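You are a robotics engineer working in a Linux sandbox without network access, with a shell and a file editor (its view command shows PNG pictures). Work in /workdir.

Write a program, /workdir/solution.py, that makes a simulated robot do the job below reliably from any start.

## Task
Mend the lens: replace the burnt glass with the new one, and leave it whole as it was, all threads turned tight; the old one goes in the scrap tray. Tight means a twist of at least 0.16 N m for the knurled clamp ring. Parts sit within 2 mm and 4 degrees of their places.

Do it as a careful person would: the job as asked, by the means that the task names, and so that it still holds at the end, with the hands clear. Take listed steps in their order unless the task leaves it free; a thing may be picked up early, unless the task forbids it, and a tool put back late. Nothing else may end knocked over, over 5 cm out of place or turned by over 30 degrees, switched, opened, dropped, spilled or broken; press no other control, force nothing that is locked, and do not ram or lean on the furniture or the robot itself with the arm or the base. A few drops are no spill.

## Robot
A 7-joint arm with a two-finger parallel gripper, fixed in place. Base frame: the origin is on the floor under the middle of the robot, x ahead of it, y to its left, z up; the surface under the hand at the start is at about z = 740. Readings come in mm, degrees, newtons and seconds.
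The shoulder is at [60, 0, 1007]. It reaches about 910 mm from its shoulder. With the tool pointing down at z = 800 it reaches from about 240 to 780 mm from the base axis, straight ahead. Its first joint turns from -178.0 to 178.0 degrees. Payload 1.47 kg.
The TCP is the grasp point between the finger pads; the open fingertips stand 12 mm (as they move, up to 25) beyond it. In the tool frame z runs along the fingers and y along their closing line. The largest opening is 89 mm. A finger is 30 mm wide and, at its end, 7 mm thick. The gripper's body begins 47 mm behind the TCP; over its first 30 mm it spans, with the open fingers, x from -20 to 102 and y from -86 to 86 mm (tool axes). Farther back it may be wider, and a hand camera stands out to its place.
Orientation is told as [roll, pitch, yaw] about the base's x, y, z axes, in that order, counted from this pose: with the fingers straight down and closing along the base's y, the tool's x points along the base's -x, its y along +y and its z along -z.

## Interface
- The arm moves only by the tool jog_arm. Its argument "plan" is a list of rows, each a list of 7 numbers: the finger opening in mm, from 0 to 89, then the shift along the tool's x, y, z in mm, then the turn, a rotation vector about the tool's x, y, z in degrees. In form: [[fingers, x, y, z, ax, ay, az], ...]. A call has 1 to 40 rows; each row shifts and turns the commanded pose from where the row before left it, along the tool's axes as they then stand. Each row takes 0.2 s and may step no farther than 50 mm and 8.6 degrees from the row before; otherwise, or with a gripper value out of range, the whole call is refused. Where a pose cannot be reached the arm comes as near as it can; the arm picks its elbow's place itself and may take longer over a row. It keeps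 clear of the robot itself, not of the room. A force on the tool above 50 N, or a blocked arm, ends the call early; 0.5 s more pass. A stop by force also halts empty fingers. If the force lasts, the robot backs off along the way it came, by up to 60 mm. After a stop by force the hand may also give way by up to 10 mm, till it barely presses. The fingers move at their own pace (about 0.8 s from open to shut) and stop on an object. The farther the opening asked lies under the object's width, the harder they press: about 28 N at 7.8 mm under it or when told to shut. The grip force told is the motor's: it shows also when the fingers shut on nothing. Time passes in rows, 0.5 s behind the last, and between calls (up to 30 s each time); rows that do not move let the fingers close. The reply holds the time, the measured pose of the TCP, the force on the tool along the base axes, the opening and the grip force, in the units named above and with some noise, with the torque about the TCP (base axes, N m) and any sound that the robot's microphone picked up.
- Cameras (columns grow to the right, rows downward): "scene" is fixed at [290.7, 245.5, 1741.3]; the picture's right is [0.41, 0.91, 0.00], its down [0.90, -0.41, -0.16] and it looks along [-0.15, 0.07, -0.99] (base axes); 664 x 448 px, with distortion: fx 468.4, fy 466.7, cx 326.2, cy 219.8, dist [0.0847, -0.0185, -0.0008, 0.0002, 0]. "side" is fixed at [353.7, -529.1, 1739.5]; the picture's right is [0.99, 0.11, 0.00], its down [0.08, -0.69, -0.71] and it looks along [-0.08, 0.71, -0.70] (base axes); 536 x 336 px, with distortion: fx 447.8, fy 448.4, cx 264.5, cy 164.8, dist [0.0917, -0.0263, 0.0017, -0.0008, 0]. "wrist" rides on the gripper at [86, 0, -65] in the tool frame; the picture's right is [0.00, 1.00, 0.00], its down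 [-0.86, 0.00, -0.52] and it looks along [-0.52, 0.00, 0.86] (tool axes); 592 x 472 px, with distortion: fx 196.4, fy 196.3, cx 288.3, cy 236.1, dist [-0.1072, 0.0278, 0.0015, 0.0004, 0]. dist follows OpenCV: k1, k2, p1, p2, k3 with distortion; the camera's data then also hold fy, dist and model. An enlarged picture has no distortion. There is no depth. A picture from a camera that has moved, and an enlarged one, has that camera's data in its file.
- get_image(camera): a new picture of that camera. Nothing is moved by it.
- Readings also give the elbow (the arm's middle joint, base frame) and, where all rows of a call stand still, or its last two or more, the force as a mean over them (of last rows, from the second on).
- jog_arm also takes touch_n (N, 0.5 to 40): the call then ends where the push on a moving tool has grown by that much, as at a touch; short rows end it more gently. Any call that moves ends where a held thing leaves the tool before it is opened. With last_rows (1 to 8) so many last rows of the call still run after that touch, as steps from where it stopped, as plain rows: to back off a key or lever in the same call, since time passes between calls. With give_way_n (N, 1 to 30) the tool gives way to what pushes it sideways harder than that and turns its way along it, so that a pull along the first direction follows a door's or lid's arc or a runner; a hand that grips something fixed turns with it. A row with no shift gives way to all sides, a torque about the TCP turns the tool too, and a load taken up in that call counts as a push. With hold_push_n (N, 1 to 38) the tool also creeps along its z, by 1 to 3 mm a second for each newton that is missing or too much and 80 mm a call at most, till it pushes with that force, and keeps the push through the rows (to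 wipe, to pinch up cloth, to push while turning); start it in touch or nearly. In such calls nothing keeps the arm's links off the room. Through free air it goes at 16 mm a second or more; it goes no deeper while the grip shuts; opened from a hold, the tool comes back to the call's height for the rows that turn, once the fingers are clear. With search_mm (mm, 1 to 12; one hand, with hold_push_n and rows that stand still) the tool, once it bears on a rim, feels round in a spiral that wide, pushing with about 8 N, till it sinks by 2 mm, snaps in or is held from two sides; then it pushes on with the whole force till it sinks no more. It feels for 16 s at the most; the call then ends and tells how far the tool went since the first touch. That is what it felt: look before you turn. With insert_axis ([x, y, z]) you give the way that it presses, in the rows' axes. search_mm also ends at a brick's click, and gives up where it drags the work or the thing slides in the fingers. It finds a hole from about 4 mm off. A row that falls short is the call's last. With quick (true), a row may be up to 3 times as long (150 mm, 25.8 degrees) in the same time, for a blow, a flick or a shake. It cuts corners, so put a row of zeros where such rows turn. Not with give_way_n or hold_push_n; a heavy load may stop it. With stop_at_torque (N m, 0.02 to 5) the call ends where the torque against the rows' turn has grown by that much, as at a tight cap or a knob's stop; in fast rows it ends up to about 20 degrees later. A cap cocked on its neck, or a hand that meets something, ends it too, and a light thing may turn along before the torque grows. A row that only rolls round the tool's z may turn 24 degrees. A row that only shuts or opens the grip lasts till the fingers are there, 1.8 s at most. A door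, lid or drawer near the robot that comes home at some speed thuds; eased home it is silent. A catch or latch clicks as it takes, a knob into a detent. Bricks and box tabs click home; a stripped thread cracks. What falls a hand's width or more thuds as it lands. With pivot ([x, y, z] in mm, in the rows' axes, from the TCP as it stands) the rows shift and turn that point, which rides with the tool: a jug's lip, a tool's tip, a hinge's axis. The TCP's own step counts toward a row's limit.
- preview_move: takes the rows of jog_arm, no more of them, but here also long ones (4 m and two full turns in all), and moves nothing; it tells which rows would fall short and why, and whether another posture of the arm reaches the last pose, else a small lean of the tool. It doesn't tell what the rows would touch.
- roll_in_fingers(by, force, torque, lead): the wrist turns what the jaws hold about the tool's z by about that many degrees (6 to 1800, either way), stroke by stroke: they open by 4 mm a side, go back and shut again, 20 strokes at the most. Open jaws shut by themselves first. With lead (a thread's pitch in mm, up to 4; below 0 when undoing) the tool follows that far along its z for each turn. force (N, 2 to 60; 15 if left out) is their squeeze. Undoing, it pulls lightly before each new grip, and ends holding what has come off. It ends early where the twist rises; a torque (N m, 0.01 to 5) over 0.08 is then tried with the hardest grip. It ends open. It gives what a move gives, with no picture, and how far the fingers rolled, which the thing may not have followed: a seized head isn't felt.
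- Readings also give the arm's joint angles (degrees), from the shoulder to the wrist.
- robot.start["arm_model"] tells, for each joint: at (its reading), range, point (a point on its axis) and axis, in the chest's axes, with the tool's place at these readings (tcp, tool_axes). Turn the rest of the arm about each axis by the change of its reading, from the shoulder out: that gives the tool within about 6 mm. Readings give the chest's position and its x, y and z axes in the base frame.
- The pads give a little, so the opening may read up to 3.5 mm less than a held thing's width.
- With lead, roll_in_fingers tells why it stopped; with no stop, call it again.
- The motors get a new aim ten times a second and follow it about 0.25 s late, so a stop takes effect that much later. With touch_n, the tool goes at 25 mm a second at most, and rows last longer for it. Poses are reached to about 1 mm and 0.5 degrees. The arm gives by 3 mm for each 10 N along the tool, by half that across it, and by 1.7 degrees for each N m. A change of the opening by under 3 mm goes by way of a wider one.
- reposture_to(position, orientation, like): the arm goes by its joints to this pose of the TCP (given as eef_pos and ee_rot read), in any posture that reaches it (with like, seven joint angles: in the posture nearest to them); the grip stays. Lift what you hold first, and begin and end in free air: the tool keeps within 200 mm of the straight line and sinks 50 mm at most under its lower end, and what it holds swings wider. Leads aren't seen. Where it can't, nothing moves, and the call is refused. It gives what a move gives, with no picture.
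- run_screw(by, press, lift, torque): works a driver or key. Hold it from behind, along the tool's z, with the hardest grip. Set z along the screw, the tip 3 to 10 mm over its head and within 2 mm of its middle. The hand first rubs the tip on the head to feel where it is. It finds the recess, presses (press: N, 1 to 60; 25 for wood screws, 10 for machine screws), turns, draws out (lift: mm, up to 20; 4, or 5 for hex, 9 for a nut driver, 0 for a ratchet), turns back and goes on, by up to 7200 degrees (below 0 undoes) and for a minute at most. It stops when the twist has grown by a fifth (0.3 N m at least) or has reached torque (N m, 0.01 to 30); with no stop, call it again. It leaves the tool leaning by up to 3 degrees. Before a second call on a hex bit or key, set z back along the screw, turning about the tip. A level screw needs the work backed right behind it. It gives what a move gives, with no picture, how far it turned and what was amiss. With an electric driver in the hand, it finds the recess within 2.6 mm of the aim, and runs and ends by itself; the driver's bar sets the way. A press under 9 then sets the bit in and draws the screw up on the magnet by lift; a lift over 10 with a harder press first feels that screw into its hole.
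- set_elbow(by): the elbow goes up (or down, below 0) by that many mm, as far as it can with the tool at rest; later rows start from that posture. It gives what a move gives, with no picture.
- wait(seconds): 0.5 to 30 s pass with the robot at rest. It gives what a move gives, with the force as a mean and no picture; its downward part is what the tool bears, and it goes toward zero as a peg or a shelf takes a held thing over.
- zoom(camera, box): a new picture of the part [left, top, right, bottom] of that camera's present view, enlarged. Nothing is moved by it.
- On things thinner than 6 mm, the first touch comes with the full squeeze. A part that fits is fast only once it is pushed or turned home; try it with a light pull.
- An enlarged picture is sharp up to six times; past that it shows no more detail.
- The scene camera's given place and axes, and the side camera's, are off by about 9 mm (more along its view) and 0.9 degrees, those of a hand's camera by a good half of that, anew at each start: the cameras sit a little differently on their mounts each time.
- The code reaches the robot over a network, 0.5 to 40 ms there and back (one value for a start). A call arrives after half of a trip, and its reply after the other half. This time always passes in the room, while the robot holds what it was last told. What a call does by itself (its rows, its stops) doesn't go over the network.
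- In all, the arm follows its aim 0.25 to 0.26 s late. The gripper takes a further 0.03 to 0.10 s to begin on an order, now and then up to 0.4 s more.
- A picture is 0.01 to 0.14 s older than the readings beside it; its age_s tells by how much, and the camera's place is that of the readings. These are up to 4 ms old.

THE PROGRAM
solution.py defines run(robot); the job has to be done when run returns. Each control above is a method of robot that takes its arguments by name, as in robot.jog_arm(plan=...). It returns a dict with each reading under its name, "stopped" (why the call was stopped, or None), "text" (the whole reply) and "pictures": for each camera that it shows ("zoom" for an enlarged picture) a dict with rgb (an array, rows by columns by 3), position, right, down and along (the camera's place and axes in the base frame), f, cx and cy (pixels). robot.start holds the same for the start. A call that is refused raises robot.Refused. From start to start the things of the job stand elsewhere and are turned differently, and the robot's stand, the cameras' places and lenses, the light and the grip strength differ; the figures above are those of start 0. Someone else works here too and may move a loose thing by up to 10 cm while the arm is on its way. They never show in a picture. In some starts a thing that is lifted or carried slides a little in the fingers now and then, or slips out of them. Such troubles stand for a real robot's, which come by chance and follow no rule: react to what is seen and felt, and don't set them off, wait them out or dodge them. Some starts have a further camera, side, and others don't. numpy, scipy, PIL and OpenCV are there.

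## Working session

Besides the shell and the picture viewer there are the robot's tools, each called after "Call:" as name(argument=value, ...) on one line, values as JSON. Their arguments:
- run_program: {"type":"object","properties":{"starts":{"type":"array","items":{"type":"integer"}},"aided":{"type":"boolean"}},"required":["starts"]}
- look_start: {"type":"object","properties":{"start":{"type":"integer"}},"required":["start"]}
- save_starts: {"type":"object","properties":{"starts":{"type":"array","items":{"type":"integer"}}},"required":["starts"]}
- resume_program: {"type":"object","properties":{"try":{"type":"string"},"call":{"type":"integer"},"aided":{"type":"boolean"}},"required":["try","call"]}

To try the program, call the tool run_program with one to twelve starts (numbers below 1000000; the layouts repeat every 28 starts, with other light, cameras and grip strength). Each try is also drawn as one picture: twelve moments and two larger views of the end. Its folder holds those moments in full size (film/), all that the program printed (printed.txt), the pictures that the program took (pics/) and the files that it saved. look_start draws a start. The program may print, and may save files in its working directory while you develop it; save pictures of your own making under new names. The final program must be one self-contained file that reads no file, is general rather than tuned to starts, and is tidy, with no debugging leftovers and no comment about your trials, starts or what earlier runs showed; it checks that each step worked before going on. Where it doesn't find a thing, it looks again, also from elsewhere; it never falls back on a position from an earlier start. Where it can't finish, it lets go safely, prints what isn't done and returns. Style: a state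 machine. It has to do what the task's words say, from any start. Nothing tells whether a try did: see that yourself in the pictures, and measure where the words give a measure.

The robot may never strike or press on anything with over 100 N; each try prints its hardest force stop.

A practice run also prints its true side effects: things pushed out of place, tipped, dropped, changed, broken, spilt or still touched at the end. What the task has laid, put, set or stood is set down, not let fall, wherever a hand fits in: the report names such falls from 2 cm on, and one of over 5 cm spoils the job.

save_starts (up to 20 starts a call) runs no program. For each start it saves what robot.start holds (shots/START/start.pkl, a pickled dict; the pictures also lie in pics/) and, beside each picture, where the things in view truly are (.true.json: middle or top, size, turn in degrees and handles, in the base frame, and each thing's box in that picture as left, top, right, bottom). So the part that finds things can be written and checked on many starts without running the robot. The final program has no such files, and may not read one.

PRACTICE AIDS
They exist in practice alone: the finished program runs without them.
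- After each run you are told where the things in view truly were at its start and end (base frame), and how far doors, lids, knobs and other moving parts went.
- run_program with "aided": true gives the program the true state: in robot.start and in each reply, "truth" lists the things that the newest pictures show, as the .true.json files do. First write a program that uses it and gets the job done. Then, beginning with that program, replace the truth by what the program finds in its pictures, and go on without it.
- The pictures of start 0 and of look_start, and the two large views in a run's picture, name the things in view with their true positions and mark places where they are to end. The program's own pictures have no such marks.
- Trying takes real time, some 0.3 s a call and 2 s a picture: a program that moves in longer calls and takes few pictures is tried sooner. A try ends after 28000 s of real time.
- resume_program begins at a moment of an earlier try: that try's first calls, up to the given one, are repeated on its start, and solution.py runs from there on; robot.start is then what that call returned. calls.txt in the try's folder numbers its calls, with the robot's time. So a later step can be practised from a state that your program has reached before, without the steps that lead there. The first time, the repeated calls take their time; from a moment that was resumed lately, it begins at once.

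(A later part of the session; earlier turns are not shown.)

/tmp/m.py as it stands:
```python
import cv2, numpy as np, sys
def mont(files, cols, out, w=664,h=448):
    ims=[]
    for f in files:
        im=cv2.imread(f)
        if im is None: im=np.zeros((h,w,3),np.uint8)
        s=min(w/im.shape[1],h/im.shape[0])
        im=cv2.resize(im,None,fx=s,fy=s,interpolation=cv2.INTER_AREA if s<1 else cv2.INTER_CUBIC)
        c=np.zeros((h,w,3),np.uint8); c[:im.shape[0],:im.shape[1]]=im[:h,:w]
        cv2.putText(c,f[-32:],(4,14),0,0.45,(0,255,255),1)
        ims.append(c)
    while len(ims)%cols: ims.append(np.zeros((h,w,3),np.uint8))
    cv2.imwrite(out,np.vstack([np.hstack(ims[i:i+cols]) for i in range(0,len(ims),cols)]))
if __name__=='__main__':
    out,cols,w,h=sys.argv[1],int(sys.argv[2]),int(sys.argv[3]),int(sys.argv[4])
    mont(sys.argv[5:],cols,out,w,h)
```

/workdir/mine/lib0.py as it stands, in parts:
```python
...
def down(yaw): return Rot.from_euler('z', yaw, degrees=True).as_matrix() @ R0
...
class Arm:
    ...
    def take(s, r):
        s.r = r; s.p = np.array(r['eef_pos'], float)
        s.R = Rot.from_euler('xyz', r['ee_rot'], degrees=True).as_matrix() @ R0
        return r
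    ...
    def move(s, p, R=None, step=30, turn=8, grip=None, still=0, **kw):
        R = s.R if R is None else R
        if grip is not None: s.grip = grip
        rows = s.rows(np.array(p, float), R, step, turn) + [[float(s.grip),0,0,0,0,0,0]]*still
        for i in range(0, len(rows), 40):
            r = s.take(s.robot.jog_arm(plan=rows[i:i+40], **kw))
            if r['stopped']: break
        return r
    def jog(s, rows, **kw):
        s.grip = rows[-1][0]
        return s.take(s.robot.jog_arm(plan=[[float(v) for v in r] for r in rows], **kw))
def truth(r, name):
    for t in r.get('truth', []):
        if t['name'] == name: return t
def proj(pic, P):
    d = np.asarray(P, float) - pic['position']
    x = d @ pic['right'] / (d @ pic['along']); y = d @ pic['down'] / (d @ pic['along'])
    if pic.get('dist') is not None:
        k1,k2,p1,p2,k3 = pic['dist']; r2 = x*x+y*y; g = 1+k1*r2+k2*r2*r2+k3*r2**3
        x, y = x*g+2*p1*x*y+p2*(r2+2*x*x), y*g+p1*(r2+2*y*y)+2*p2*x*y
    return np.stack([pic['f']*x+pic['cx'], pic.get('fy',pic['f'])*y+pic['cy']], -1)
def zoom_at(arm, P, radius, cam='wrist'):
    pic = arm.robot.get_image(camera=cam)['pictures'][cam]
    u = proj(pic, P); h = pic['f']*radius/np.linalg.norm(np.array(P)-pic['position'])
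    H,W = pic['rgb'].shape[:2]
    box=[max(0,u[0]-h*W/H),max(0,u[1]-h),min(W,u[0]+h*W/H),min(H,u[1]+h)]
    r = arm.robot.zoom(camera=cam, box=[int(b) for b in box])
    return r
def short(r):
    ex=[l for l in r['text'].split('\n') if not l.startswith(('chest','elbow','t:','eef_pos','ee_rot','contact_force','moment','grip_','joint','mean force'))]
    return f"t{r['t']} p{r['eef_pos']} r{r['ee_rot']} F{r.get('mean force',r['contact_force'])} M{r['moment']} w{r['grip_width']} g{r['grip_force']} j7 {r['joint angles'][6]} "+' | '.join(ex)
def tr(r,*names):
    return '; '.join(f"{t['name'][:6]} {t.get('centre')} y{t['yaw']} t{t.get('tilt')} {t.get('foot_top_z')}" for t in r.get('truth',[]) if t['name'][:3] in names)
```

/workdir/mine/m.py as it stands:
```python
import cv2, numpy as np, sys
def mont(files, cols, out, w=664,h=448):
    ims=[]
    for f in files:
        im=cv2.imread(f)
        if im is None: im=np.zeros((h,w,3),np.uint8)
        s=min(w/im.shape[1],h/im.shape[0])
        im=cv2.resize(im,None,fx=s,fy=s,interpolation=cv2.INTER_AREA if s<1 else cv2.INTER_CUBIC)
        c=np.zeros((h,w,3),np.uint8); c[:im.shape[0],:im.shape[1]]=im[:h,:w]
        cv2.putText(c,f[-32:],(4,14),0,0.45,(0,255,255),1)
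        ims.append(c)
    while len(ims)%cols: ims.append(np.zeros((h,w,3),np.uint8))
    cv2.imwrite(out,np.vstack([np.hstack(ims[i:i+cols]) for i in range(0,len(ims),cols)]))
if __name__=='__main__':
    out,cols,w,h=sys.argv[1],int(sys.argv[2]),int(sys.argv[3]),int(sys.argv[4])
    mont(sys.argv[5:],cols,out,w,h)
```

View /workdir/mine/a.png

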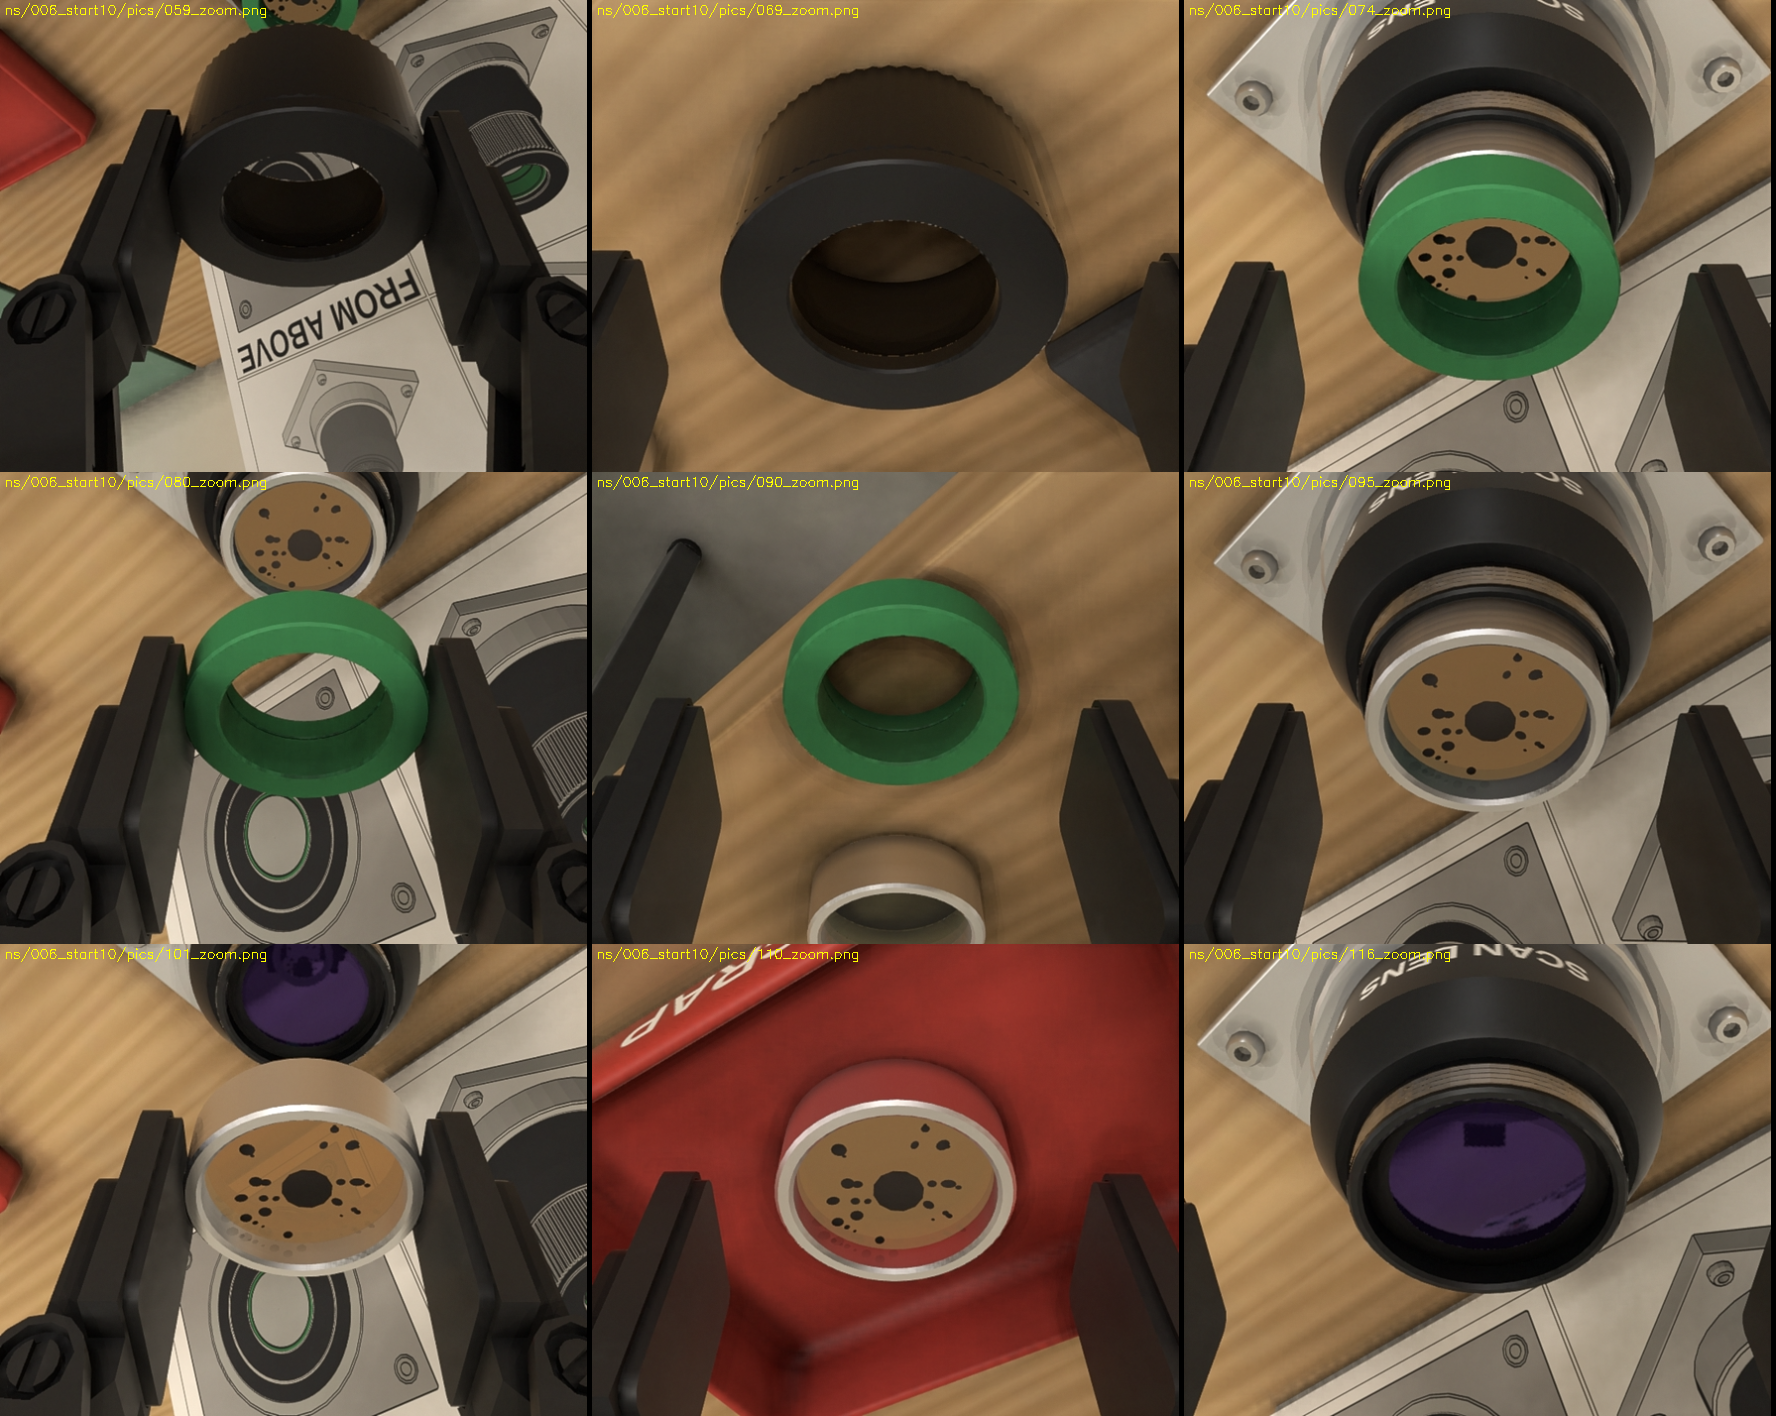

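```bash
cd /workdir; cat > /tmp/p.py <<'EOF'
def run(robot):
    a = Arm(robot)
    L = np.array([292.9,548.0])
    def still(n=3): return a.jog([[a.grip,0,0,0,0,0,0]]*n)
    def exact(P,R):
        for i in range(5):
            a.move(P,R,step=10)
            if np.linalg.norm(a.p[:2]-P[:2])<0.35 and abs(a.p[2]-P[2])<1: break
    def wiggle():
        for ax in (1,2):
            for sg in (1,-1):
                out=[]
                for k in range(4):
                    row=[0,0,0,0,0,0,0]; row[ax]=0.5*sg
                    r=a.jog([row]+[[0]*7]*3); out.append((np.round(a.p[:2]-L,1).tolist(),r['mean force'][:2]))
                row[ax]=-2*sg; a.jog([row])
                print(ax,sg,out)
    R = down(0)
    a.move([a.p[0],a.p[1],930],R)
    for name,P,zg,zs in (('new',[200,471],769,829),('gre',[120.2,471],771,840)):
        a.move([*P,930],R,grip=62); a.move([*P,790],R); exact(np.array([*P,zg]),R)
        r=a.jog([[0,0,0,0,0,0,0]]*5); print('grip',short(r))
        a.move([*P,930],R); a.move([*L,930],R); exact(np.array([*L,zs+17]),R)
        r=zoom_at(a,a.p-[0,0,25],45); print(tr(r,name))
        r=a.jog([[0,0,0,1,0,0,0]]*20,touch_n=4); print('down',short(r))
        r=a.jog([[0,0,0,-1,0,0,0]]); 
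        wiggle()
        r=a.jog([[0,0,0,1,0,0,0]]*20,touch_n=4); print('down',short(r))
        r=a.jog([[62,0,0,0,0,0,0]]*3)
        a.move([*L,870],R); r=zoom_at(a,[*L,820],45); print(tr(r,name))
        a.move([*L,930],R)
    P=[110,560]
    R=down(60)
    a.move([*P,930],R,grip=76); a.move([*P,800],R); exact(np.array([*P,774]),R)
    r=a.jog([[0,0,0,0,0,0,0]]*5); print('grip',short(r))
    a.move([*P,930],R); a.move([*L,930],R); exact(np.array([*L,875]),R)
    r=zoom_at(a,a.p-[0,0,25],55); print(tr(r,'knu'))
    r=a.jog([[0,0,0,1,0,0,0]]*40,touch_n=4); print('down',short(r))
    r=zoom_at(a,a.p-[0,0,25],55); print(tr(r,'knu','gre','new'))
EOF
cat mine/lib0.py /tmp/p.py > solution.py; tail -3 runs/006_start10/calls.txt
```

```text
90 156.9 s jog_arm
91 157.0 s get_image
92 157.0 s zoom
```

Call:
resume_program(try="006_start10", call=90, aided=true)

```text
start 10: the program ran to its end; ended at 270 s after 92 calls; force stops 0; side effects: lens ring is still touched; picture: runs/007_start10/film.png
truly, at the start (base frame, mm): new glass middle [200.0, 471.0, 747.0], turned 78.0 degrees; green thrust ring middle [293.0, 548.0, 824.0], turned -45.0 degrees; knurled clamp ring middle [293.0, 548.0, 819.0], turned -45.0 degrees; burnt glass middle [293.0, 548.0, 814.0], turned -45.0 degrees; lens scrap top [425.0, 329.0, 744.0], turned -58.0 degrees; scrap tray middle [425.0, 329.0, 752.0], turned -58.0 degrees
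truly, at the end (base frame, mm): new glass middle [293.0, 548.0, 814.0], turned 78.0 degrees; green thrust ring middle [292.0, 549.0, 839.0], turned -45.0 degrees; knurled clamp ring middle [293.0, 549.0, 834.0], turned -124.0 degrees; burnt glass middle [292.0, 549.0, 829.0], turned -50.0 degrees; lens scrap top [424.0, 312.0, 744.0], turned -57.0 degrees; lens leaflet middle [416.0, 681.0, 873.0], turned -49.0 degrees; rubber pad middle [159.0, 654.0, 744.0], turned -45.0 degrees; scrap tray middle [424.0, 312.0, 752.0], turned -57.0 degrees
.37]), ([1.2, 0.4], [-0.3, -0.22]), ([1.2, 0.4], [-0.33, -0.29]), ([1.4, 0.0], [-2.21, -0.24])]
2 1 [([0.6, 0.2], [0.55, -0.05]), ([0.6, 0.2], [0.66, -0.04]), ([0.6, 0.4], [1.06, -2.33]), ([0.8, 0.5], [0.71, -3.72])]
2 -1 [([0.9, -0.3], [0.24, 0.51]), ([1.0, -0.3], [-0.09, 1.23]), ([0.9, -0.5], [0.55, 3.18]), ([0.9, -0.5], [0.37, 3.25])]
down t200.9 p[293.3, 548.3, 840.8] r[0.0, 0.0, -0.1] F[0.3, 0.7, 0.0] M[0.0, 0.02, -0.04] w45.2 g23.8 j7 -96.5 stopped in row 5: the force on the tool changed by as much as was asked; the commanded pose now lies on the row's line, as far along as the tool got
new gl [293.0, 548.0, 814.0] y78.0 t0 [806.0, 821.0]
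grip t211.0 p[120.3, 470.7, 771.0] r[0.2, 0.0, -0.1] F[0.24, 0.19, 0.16] M[0.04, 0.02, -0.01] w45.5 g23.9 j7 -76.2 
green  [293.0, 549.0, 843.0] y-45.0 t0 [835.0, 851.0]
down t222.2 p[292.9, 548.6, 852.2] r[0.2, 0.0, -0.1] F[-0.3, -1.4, 0.9] M[-0.01, 0.0, -0.03] w45.5 g23.7 j7 -96.2 stopped in row 9: the force on the tool changed by as much as was asked; the commanded pose now lies on the row's line, as far along as the tool got
1 1 [([-0.7, -0.2], [0.09, -0.18]), ([-0.7, -0.2], [-0.08, 0.42]), ([-2.0, 0.4], [0.02, 0.01]), ([-2.0, 0.4], [0.03, -0.08])]
1 -1 [([0.7, 0.2], [0.2, -0.38]), ([0.7, 0.2], [-0.11, 0.06]), ([0.7, 0.2], [-0.26, 0.16]), ([2.3, -0.1], [-0.06, 0.06])]
2 1 [([-0.4, 0.4], [0.09, 0.06]), ([-0.1, 1.5], [-0.18, 0.07]), ([0.0, 1.5], [-0.07, -0.18]), ([-0.6, 2.3], [0.2, 0.11])]
2 -1 [([-0.5, 0.1], [0.05, 0.17]), ([0.1, -0.6], [-0.11, -0.22]), ([0.1, -0.6], [0.01, -0.07]), ([0.0, -1.7], [-0.04, 0.09])]
down t248.8 p[292.7, 548.4, 852.1] r[0.2, 0.0, -0.1] F[0.1, -0.5, 0.5] M[0.02, -0.01, 0.04] w45.5 g23.6 j7 -96.2 stopped in row 5: the force on the tool changed by as much as was asked; the commanded pose now lies on the row's line, as far along as the tool got
green  [292.0, 548.0, 839.0] y-45.0 t0 [831.0, 846.0]
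grip t258.8 p[109.7, 560.5, 774.1] r[0.0, -0.2, 59.8] F[0.06, 0.03, 0.11] M[-0.01, 0.02, -0.02] w59.6 g23.5 j7 -128.7 
knurle [293.0, 548.0, 857.0] y-124.0 t0 [840.0, 873.0]
down t270.1 p[293.4, 549.1, 851.9] r[-0.1, 0.2, 59.8] F[0.5, -0.1, 0.6] M[0.03, -0.01, 0.0] w59.6 g24.3 j7 -151.6 stopped in row 27: the force on the tool changed by as much as was asked; the commanded pose now lies on the row's line, as far along as the tool got
new gl [293.0, 548.0, 814.0] y78.0 t0 [806.0, 821.0]; green  [292.0, 549.0, 839.0] y-45.0 t0 [831.0, 846.0]; knurle [293.0, 549.0, 834.0] y-124.0 t0 [818.0, 850.0]
```

```bash
cd /workdir; head -8 runs/007_start10/printed.txt; python3 mine/m.py mine/a.png 3 592 472 $(ls runs/007_start10/pics/*zoom.png | tail -6)
```

```text
grip t166.1 p[200.0, 470.9, 769.4] r[-0.1, -0.2, 0.0] F[0.04, -0.2, 0.08] M[-0.01, -0.01, -0.02] w45.2 g24.2 j7 -86.6 
new gl [293.0, 548.0, 818.0] y78.0 t0 [811.0, 826.0]
down t174.2 p[293.4, 548.3, 840.7] r[-0.1, 0.0, -0.1] F[0.4, 0.3, 0.1] M[0.0, -0.03, 0.0] w45.2 g23.6 j7 -96.5 stopped in row 9: the force on the tool changed by as much as was asked; the commanded pose now lies on the row's line, as far along as the tool got
1 1 [([0.4, -0.2], [1.0, 0.16]), ([0.4, -0.2], [1.87, 0.29]), ([0.4, -0.1], [2.83, 0.02]), ([0.3, -0.2], [4.27, 1.13])]
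1 -1 [([0.5, -0.2], [0.87, 0.37]), ([1.2, 0.4], [-0.3, -0.22]), ([1.2, 0.4], [-0.33, -0.29]), ([1.4, 0.0], [-2.21, -0.24])]
2 1 [([0.6, 0.2], [0.55, -0.05]), ([0.6, 0.2], [0.66, -0.04]), ([0.6, 0.4], [1.06, -2.33]), ([0.8, 0.5], [0.71, -3.72])]
2 -1 [([0.9, -0.3], [0.24, 0.51]), ([1.0, -0.3], [-0.09, 1.23]), ([0.9, -0.5], [0.55, 3.18]), ([0.9, -0.5], [0.37, 3.25])]
down t200.9 p[293.3, 548.3, 840.8] r[0.0, 0.0, -0.1] F[0.3, 0.7, 0.0] M[0.0, 0.02, -0.04] w45.2 g23.8 j7 -96.5 stopped in row 5: the force on the tool changed by as much as was asked; the commanded pose now lies on the row's line, as far along as the tool got
```

View /workdir/mine/a.png

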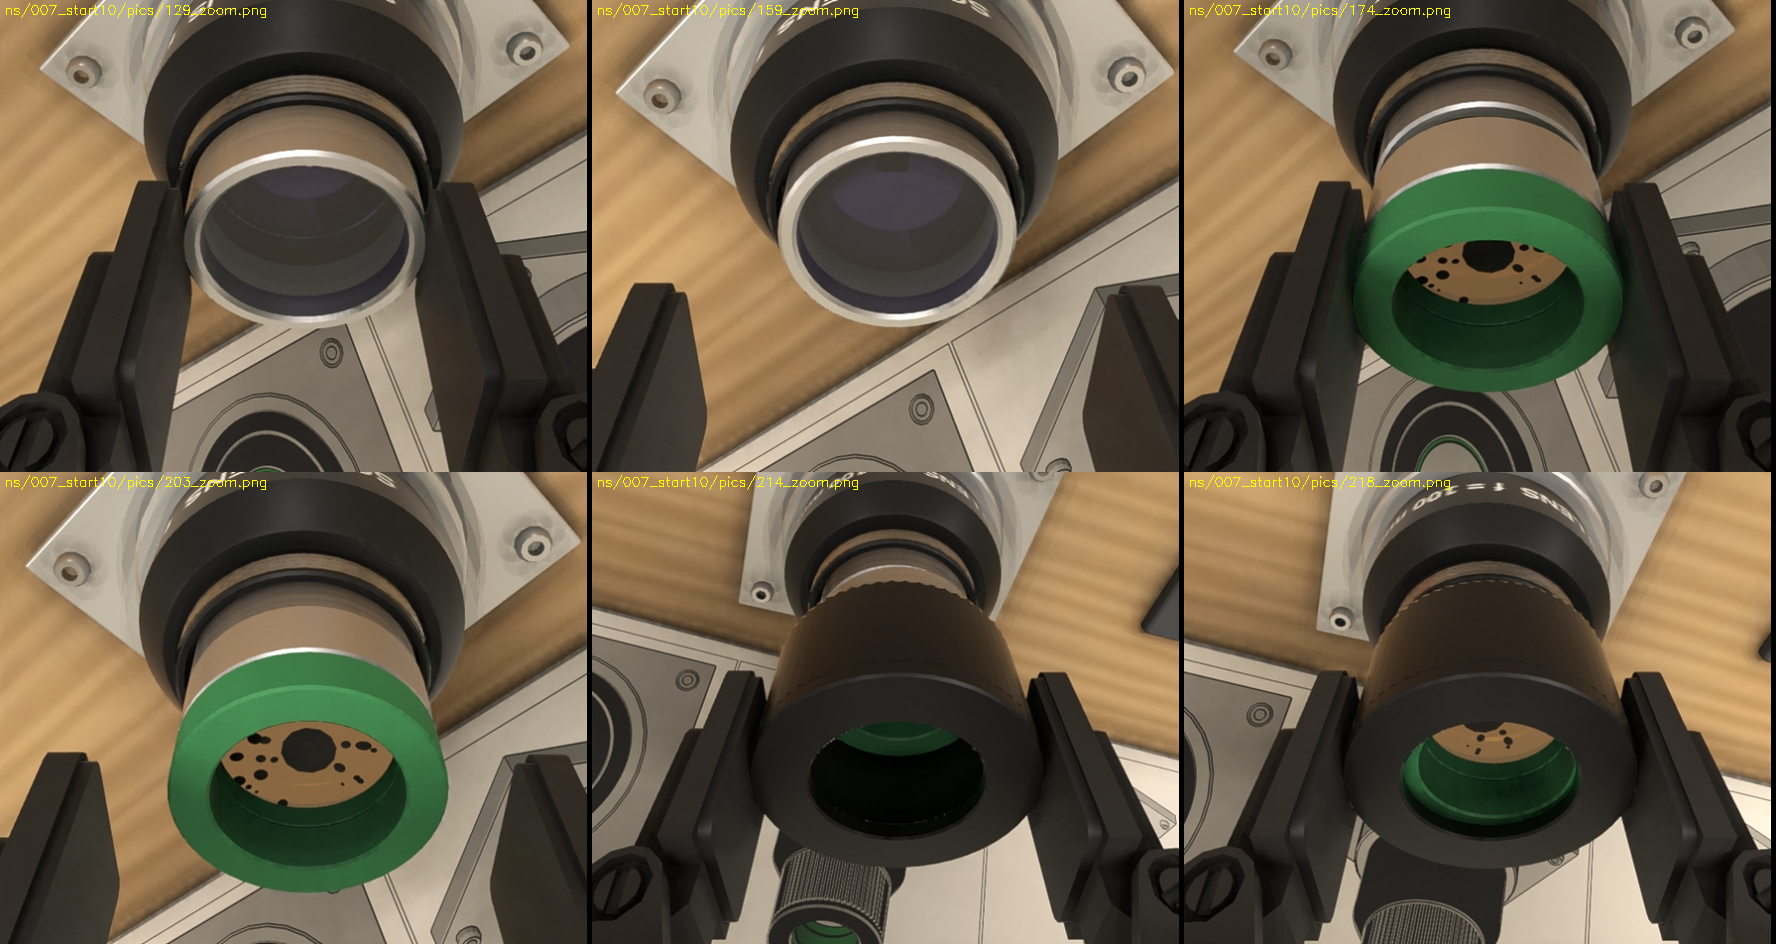

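```bash
cd /workdir; ls runs/007_start10/pics/ | grep png | tr '\n' ' '; diff <(head -90 runs/006_start10/calls.txt) <(head -90 runs/007_start10/calls.txt) | head -20
```

```text
128_wrist.png 129_zoom.png 158_wrist.png 159_zoom.png 173_wrist.png 174_zoom.png 202_wrist.png 203_zoom.png 213_wrist.png 214_zoom.png 217_wrist.png 218_zoom.png 45,90c45,90
< 45 103.6 s jog_arm
< 46 105.3 s jog_arm
< 47 107.1 s jog_arm
< 48 108.7 s jog_arm
< 49 109.4 s jog_arm
< 50 109.4 s get_image
< 51 109.5 s zoom
< 52 111.0 s jog_arm
< 53 113.0 s jog_arm
< 54 114.3 s jog_arm
< 55 114.3 s get_image
< 56 114.3 s zoom
< 57 115.5 s jog_arm
< 58 117.4 s jog_arm
< 59 120.8 s jog_arm
< 60 120.8 s get_image
< 61 120.8 s zoom
< 62 121.8 s jog_arm
< 63 123.9 s jog_arm
```

View /workdir/runs/007_start10/film.png

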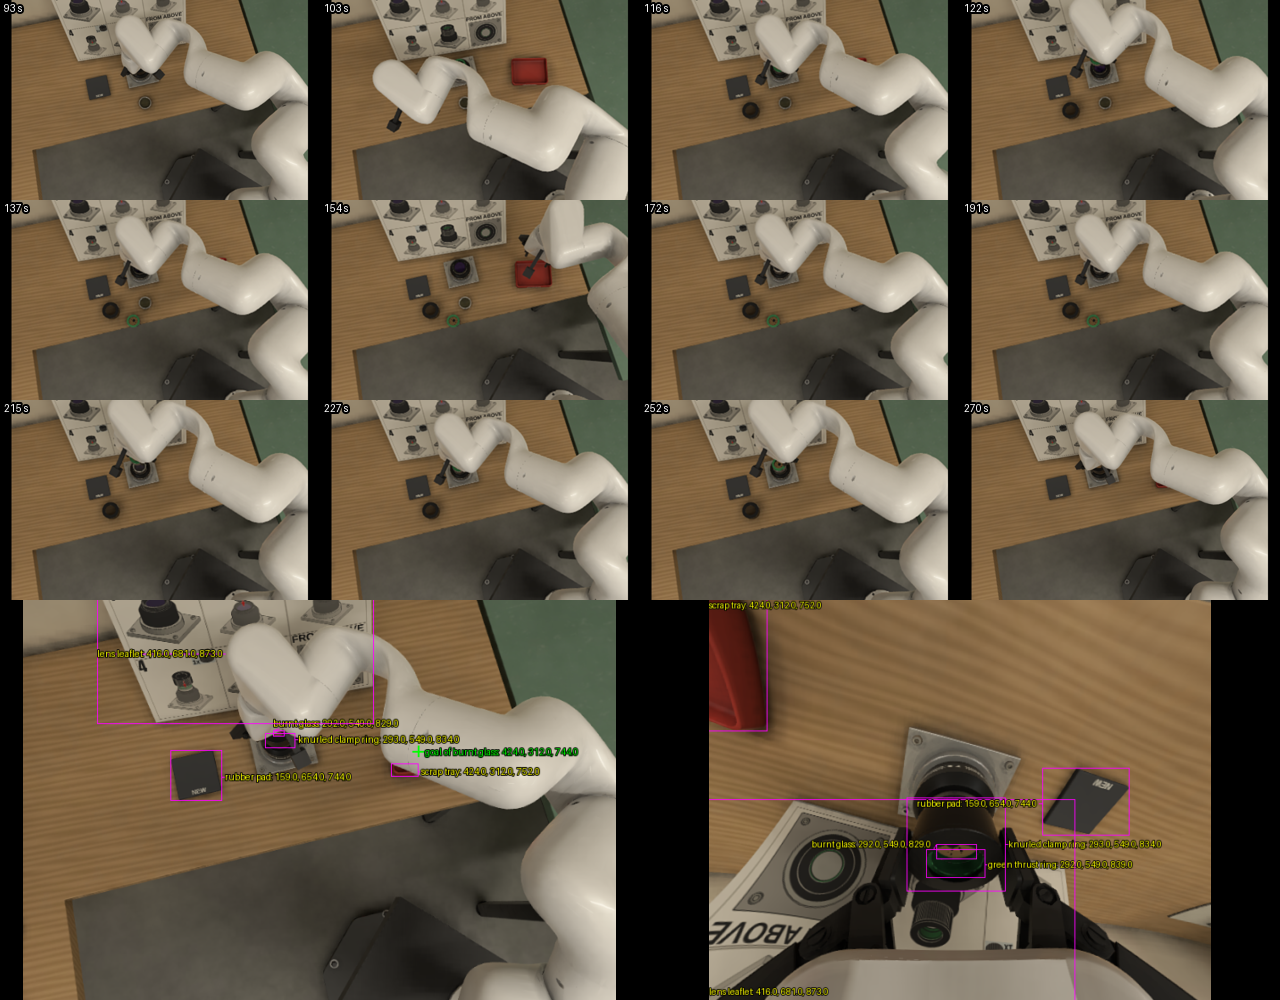

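```bash
cd /workdir; cat >> mine/lib0.py <<'EOF'
MOUNT_P=np.array([86.,0,-65]); MOUNT_R=np.array([[0,1,0],[-0.856,0,-0.517],[-0.517,0,0.856]]).T
def zoom2(arm, P, radius):
    pic=dict(arm.robot.start['pictures']['wrist'])
    C=arm.R@MOUNT_R
    pic.update(position=arm.p+arm.R@MOUNT_P,right=C[:,0],down=C[:,1],along=C[:,2])
    u = proj(pic, P); h = pic['f']*radius/((np.array(P)-pic['position'])@pic['along'])
    H,W = pic['rgb'].shape[:2]
    box=[max(0,u[0]-h*W/H),max(0,u[1]-h),min(W,u[0]+h*W/H),min(H,u[1]+h)]
    return arm.robot.zoom(camera='wrist', box=[int(b) for b in box])
def lens_true(r):
    x,y,_=truth(r,'knurled clamp ring')['centre']
    u=round(((x+y)/2**.5-495)/50)*50+495; v=round(((y-x)/2**.5-30)/50)*50+30
    return np.array([(u-v)/2**.5,(u+v)/2**.5])
EOF
cat > /tmp/p.py <<'EOF'
def run(robot):
    a = Arm(robot)
    L = np.array([*lens_true(robot.start),835]); print(L)
    a.move([a.p[0],a.p[1],1050], down(0))
    a.move(L+[0,0,150], down(0))
    for yaw,h,tx,ty in ((20,45,0,0),(20,110,0,0),(-40,45,0,0),(-100,45,0,0),(-160,60,0,0),(-70,60,0,20),(-20,60,0,-20),(-20,60,20,0)):
        R=down(yaw)@Rot.from_euler('xy',[tx,ty],degrees=True).as_matrix()
        a.move(L-R[:,2]*h,R); zoom2(a,L-[0,0,8],50); print(short(a.r))
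    R=down(-30)
    a.move(L+[0,0,60],R)
    out=[]
    for i in range(20):
        a.jog([[89,0.2,0,0,0,0,0]]); out.append((np.round(R.T@(a.p-L),1).tolist(),a.r['ee_rot']))
    print(out)
    out=[]
    for i in range(10):
        a.jog([[89,0,0,1,0,0,0]]); out.append((np.round(R.T@(a.p-L),1).tolist()))
    print(out)
    a.move(L+[0,0,35],R,grip=46,still=3)
    r=a.jog([[46,0,0,1,0,0,0]]*20,touch_n=3); print('touch',short(r))
    a.move(L+[0,0,35],R); a.jog([[72,0,0,0,0,0,0]])
    a.move(L+[0,0,0],R,step=10); a.move(L+[0,0,0],R,step=10)
    r=a.jog([[0,0,0,0,0,0,0]]*5); print('grip',short(r))
    def mz(n=4):
        return np.mean([a.take(robot.wait(seconds=0.5))['moment'][2] for i in range(n)])
    print(short(a.take(robot.wait(seconds=2))))
    for i in range(14):
        r=a.jog([[0,0,0,0,0,0,-1]]+[[0]*7]*2); print('undo',r['ee_rot'][2],r['moment'][2],round(mz(),3))
    r=a.jog([[0,0,0,0,0,0,-5]]*6); print(short(r))
    r=a.jog([[0,0,0,0,0,0,2]]*40,stop_at_torque=0.1); print(short(r))
    for i in range(14):
        r=a.jog([[0,0,0,0,0,0,2]]+[[0]*7]*2); m=mz(); print('do',r['ee_rot'][2],r['moment'][2],round(m,3))
        if abs(m)>0.4: break
    a.jog([[72,0,0,0,0,0,0]]); a.move(L+[0,0,60],R)
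    r=zoom2(a,L,50); print(tr(r,'knu'))
EOF
cat mine/lib0.py /tmp/p.py > solution.py
```

```text
(no output)
```

Call:
run_program(starts=[2], aided=true)

```text
start 2: the program ran to its end; ended at 213 s after 202 calls; force stops 0; side effects: none; picture: runs/008_start2/film.png
truly, at the start (base frame, mm): new glass middle [259.0, 463.0, 747.0], turned 38.0 degrees; green thrust ring middle [293.0, 548.0, 824.0], turned -45.0 degrees; knurled clamp ring middle [293.0, 548.0, 819.0], turned -45.0 degrees; burnt glass middle [293.0, 548.0, 814.0], turned -45.0 degrees; lens scrap top [375.0, 388.0, 744.0], turned -20.0 degrees; scrap tray middle [375.0, 388.0, 752.0], turned -20.0 degrees
truly, at the end (base frame, mm): new glass middle [259.0, 463.0, 747.0], turned 38.0 degrees; green thrust ring middle [293.0, 548.0, 824.0], turned -45.0 degrees; knurled clamp ring middle [293.0, 548.0, 819.0], turned -45.0 degrees; burnt glass middle [293.0, 548.0, 814.0], turned -45.0 degrees; lens scrap top [375.0, 388.0, 744.0], turned -20.0 degrees; lens leaflet middle [445.0, 651.0, 873.0], turned -46.0 degrees; rubber pad middle [159.0, 654.0, 744.0], turned -45.0 degrees; scrap tray middle [375.0, 388.0, 752.0], turned -20.0 degrees
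 0.1, -30.4]), ([-1.9, -0.3, -58.3], [-0.4, 0.1, -30.4]), ([-1.9, -0.3, -58.3], [-0.4, 0.1, -30.4]), ([-1.9, -0.3, -58.3], [-0.4, 0.1, -30.4]), ([-0.9, -0.9, -58.1], [-0.4, 0.1, -30.4]), ([-1.0, -0.8, -58.2], [-0.4, 0.1, -30.4]), ([-1.0, -0.8, -58.2], [-0.4, 0.1, -30.4]), ([-0.6, -0.3, -58.2], [-0.3, 0.1, -30.4]), ([-0.6, -0.4, -58.0], [-0.4, 0.1, -30.4]), ([-0.6, -0.4, -58.1], [-0.4, 0.1, -30.4]), ([-0.6, -0.4, -58.1], [-0.4, 0.1, -30.4]), ([-0.7, -0.3, -58.1], [-0.4, 0.1, -30.4]), ([0.3, -0.8, -58.0], [-0.4, 0.1, -30.4]), ([0.2, -0.7, -58.1], [-0.4, 0.1, -30.4]), ([0.2, -0.7, -58.1], [-0.4, 0.1, -30.4]), ([1.0, 0.4, -58.4], [-0.3, 0.1, -30.4]), ([0.8, 0.2, -58.1], [-0.4, 0.1, -30.4]), ([0.8, 0.2, -58.2], [-0.4, 0.1, -30.4]), ([1.9, -0.3, -58.1], [-0.4, 0.1, -30.4]), ([1.8, -0.1, -58.2], [-0.4, 0.1, -30.4])]
[[1.6, -0.3, -56.9], [1.8, -0.1, -56.1], [1.9, -0.4, -54.9], [2.0, -0.5, -53.7], [2.0, -0.5, -53.7], [1.9, -0.3, -52.6], [1.9, -0.5, -51.6], [1.9, -0.6, -50.4], [1.9, -0.6, -49.4], [1.9, -0.5, -48.2]]
touch t48.7 p[293.5, 548.3, 858.8] r[0.1, 0.3, -30.0] F[-0.2, -0.2, 1.2] M[-0.04, -0.01, 0.01] w46.4 g0.2 j7 -93.4 stopped in row 14: the force on the tool changed by as much as was asked; the commanded pose now lies on the row's line, as far along as the tool got
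grip t54.5 p[293.9, 547.8, 835.8] r[0.0, 0.2, -30.1] F[0.12, 0.18, 0.26] M[0.05, -0.04, 0.02] w59.4 g26.1 j7 -93.6 
t57.1 p[293.9, 547.7, 835.8] r[0.0, 0.2, -30.1] F[-0.15, -0.17, 0.24] M[0.06, -0.06, -0.01] w59.4 g25.9 j7 -93.6 
undo -29.6 -0.31 -0.283
undo -28.6 -0.31 -0.302
undo -27.6 -0.26 -0.293
undo -26.7 -0.28 -0.295
undo -25.4 -0.3 -0.283
undo -24.5 -0.32 -0.292
undo -23.4 -0.25 -0.27
undo -22.5 -0.28 -0.252
undo -21.4 -0.31 -0.258
undo -20.4 -0.27 -0.262
undo -19.3 -0.23 -0.227
undo -18.3 -0.22 -0.21
undo -17.2 -0.25 -0.217
undo -16.6 -0.23 -0.205
t132.6 p[293.9, 548.4, 835.8] r[0.0, 0.3, 14.1] F[-1.0, -3.6, 0.9] M[0.04, 0.0, 0.0] w59.4 g25.6 j7 -134.1 
t135.8 p[293.9, 548.1, 835.7] r[0.1, 0.3, -7.3] F[-0.4, -0.5, -0.1] M[0.06, -0.04, -0.11] w59.4 g25.9 j7 -114.8 stopped in row 12: the torque grew by the amount asked; the commanded pose is now the measured one
do -9.2 0.09 0.082
do -11.0 0.12 0.118
do -12.8 0.15 0.132
do -14.9 0.19 0.155
do -16.7 0.19 0.178
do -18.8 0.23 0.195
do -20.9 0.18 0.16
do -22.7 0.23 0.217
do -24.9 0.16 0.168
do -26.6 0.28 0.255
do -28.5 0.27 0.242
do -30.5 0.23 0.28
do -32.7 0.29 0.277
do -34.1 0.58 0.505
knurle [293.0, 548.0, 819.0] y-45.0 t0 [803.0, 835.0]
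```

```bash
cd /workdir; head -14 runs/008_start2/printed.txt; python3 mine/m.py mine/a.png 4 444 354 $(ls runs/008_start2/pics/*zoom.png | head -8)
```

```text
[293.44931419 548.00775542 835.        ]
t6.1 p[294.2, 547.8, 879.3] r[0.2, -0.2, 20.2] F[0.0, 0.0, -0.3] M[0.01, -0.01, 0.01] w88.9 g0.1 j7 -139.1 
t7.5 p[292.7, 547.7, 946.0] r[0.2, -0.2, 20.1] F[-0.7, 0.0, 0.2] M[0.01, -0.05, 0.01] w88.9 g0.1 j7 -137.6 
t9.7 p[293.9, 548.3, 879.7] r[-0.4, -0.2, -40.1] F[1.1, -0.7, 0.4] M[0.01, 0.01, 0.01] w88.9 g0.2 j7 -82.6 
t11.8 p[293.4, 547.8, 879.3] r[-0.1, 0.0, -100.1] F[0.3, -0.1, 0.2] M[0.02, 0.0, 0.0] w88.9 g0.1 j7 -26.6 
t14.0 p[293.1, 548.2, 895.7] r[-0.3, 0.2, -160.1] F[-0.2, 0.5, 0.8] M[-0.01, -0.03, -0.02] w88.9 g0.2 j7 29.0 
t17.0 p[300.2, 529.3, 891.5] r[-0.1, 19.7, -69.8] F[-0.1, -0.7, -0.7] M[0.01, 0.0, 0.02] w88.9 g0.1 j7 -73.0 
t19.2 p[275.8, 554.7, 891.0] r[-0.2, -20.0, -20.2] F[0.1, -0.8, 0.5] M[0.03, 0.01, -0.03] w88.9 g0.0 j7 -85.2 
t20.5 p[297.7, 568.6, 893.8] r[-19.5, -0.2, -19.5] F[-1.1, 1.2, 0.7] M[-0.04, -0.07, 0.06] w88.9 g0.1 j7 -98.1 
[([-2.0, -0.4, -58.3], [-0.4, 0.1, -30.4]), ([-1.9, -0.3, -58.3], [-0.4, 0.1, -30.4]), ([-1.9, -0.3, -58.3], [-0.4, 0.1, -30.4]), ([-1.9, -0.3, -58.3], [-0.4, 0.1, -30.4]), ([-0.9, -0.9, -58.1], [-0.4, 0.1, -30.4]), ([-1.0, -0.8, -58.2], [-0.4, 0.1, -30.4]), ([-1.0, -0.8, -58.2], [-0.4, 0.1, -30.4]), ([-0.6, -0.3, -58.2], [-0.3, 0.1, -30.4]), ([-0.6, -0.4, -58.0], [-0.4, 0.1, -30.4]), ([-0.6, -0.4, -58.1], [-0.4, 0.1, -30.4]), ([-0.6, -0.4, -58.1], [-0.4, 0.1, -30.4]), ([-0.7, -0.3, -58.1], [-0.4, 0.1, -30.4]), ([0.3, -0.8, -58.0], [-0.4, 0.1, -30.4]), ([0.2, -0.7, -58.1], [-0.4, 0.1, -30.4]), ([0.2, -0.7, -58.1], [-0.4, 0.1, -30.4]), ([1.0, 0.4, -58.4], [-0.3, 0.1, -30.4]), ([0.8, 0.2, -58.1], [-0.4, 0.1, -30.4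]), ([0.8, 0.2, -58.2], [-0.4, 0.1, -30.4]), ([1.9, -0.3, -58.1], [-0.4, 0.1, -30.4]), ([1.8, -0.1, -58.2], [-0.4, 0.1, -30.4])]
[[1.6, -0.3, -56.9], [1.8, -0.1, -56.1], [1.9, -0.4, -54.9], [2.0, -0.5, -53.7], [2.0, -0.5, -53.7], [1.9, -0.3, -52.6], [1.9, -0.5, -51.6], [1.9, -0.6, -50.4], [1.9, -0.6, -49.4], [1.9, -0.5, -48.2]]
touch t48.7 p[293.5, 548.3, 858.8] r[0.1, 0.3, -30.0] F[-0.2, -0.2, 1.2] M[-0.04, -0.01, 0.01] w46.4 g0.2 j7 -93.4 stopped in row 14: the force on the tool changed by as much as was asked; the commanded pose now lies on the row's line, as far along as the tool got
grip t54.5 p[293.9, 547.8, 835.8] r[0.0, 0.2, -30.1] F[0.12, 0.18, 0.26] M[0.05, -0.04, 0.02] w59.4 g26.1 j7 -93.6 
t57.1 p[293.9, 547.7, 835.8] r[0.0, 0.2, -30.1] F[-0.15, -0.17, 0.24] M[0.06, -0.06, -0.01] w59.4 g25.9 j7 -93.6 
```

View /workdir/mine/a.png

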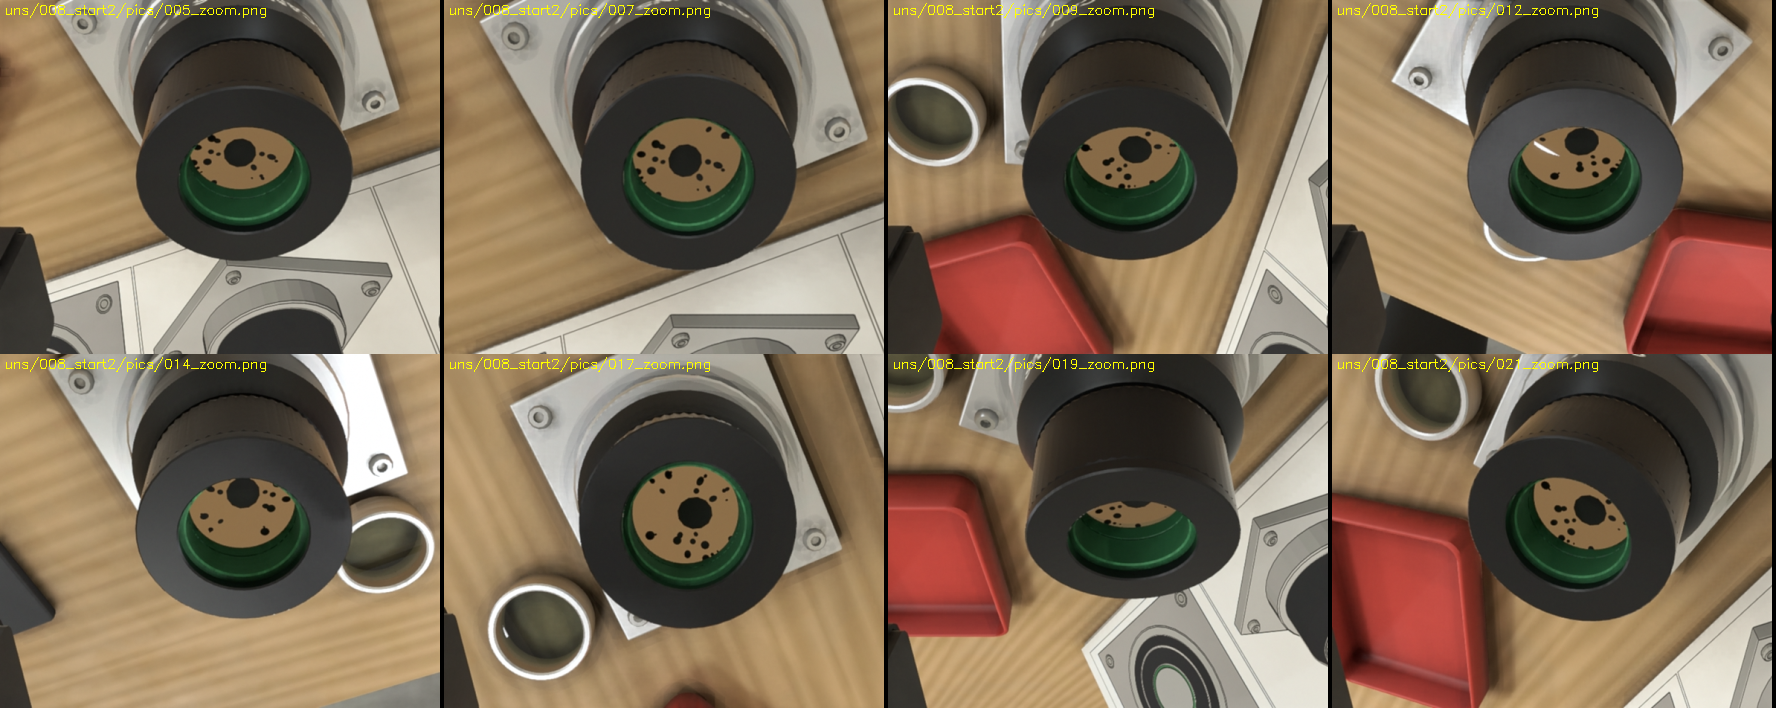

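```bash
cd /workdir; cat > /tmp/c.py <<'EOF'
import cv2, numpy as np
def crop(f,b,g=1.0):
    im=cv2.imread(f)[b[1]:b[3],b[0]:b[2]].astype(np.float32)/255
    return cv2.resize((im**g*255).astype(np.uint8),(750,600),interpolation=cv2.INTER_CUBIC)
a=crop('runs/006_start10/pics/069_zoom.png',(110,130,490,434),0.5)
b=crop('runs/006_start10/pics/074_zoom.png',(140,120,480,392),0.8)
c=crop('runs/003_start10/pics/017_zoom.png',(130,100,500,396))
d=crop('runs/006_start10/pics/116_zoom.png',(130,90,480,370),0.5)
cv2.imwrite('mine/a.png',np.vstack([np.hstack([a,b]),np.hstack([c,d])]))
EOF
python3 /tmp/c.py
```

```text
(no output)
```

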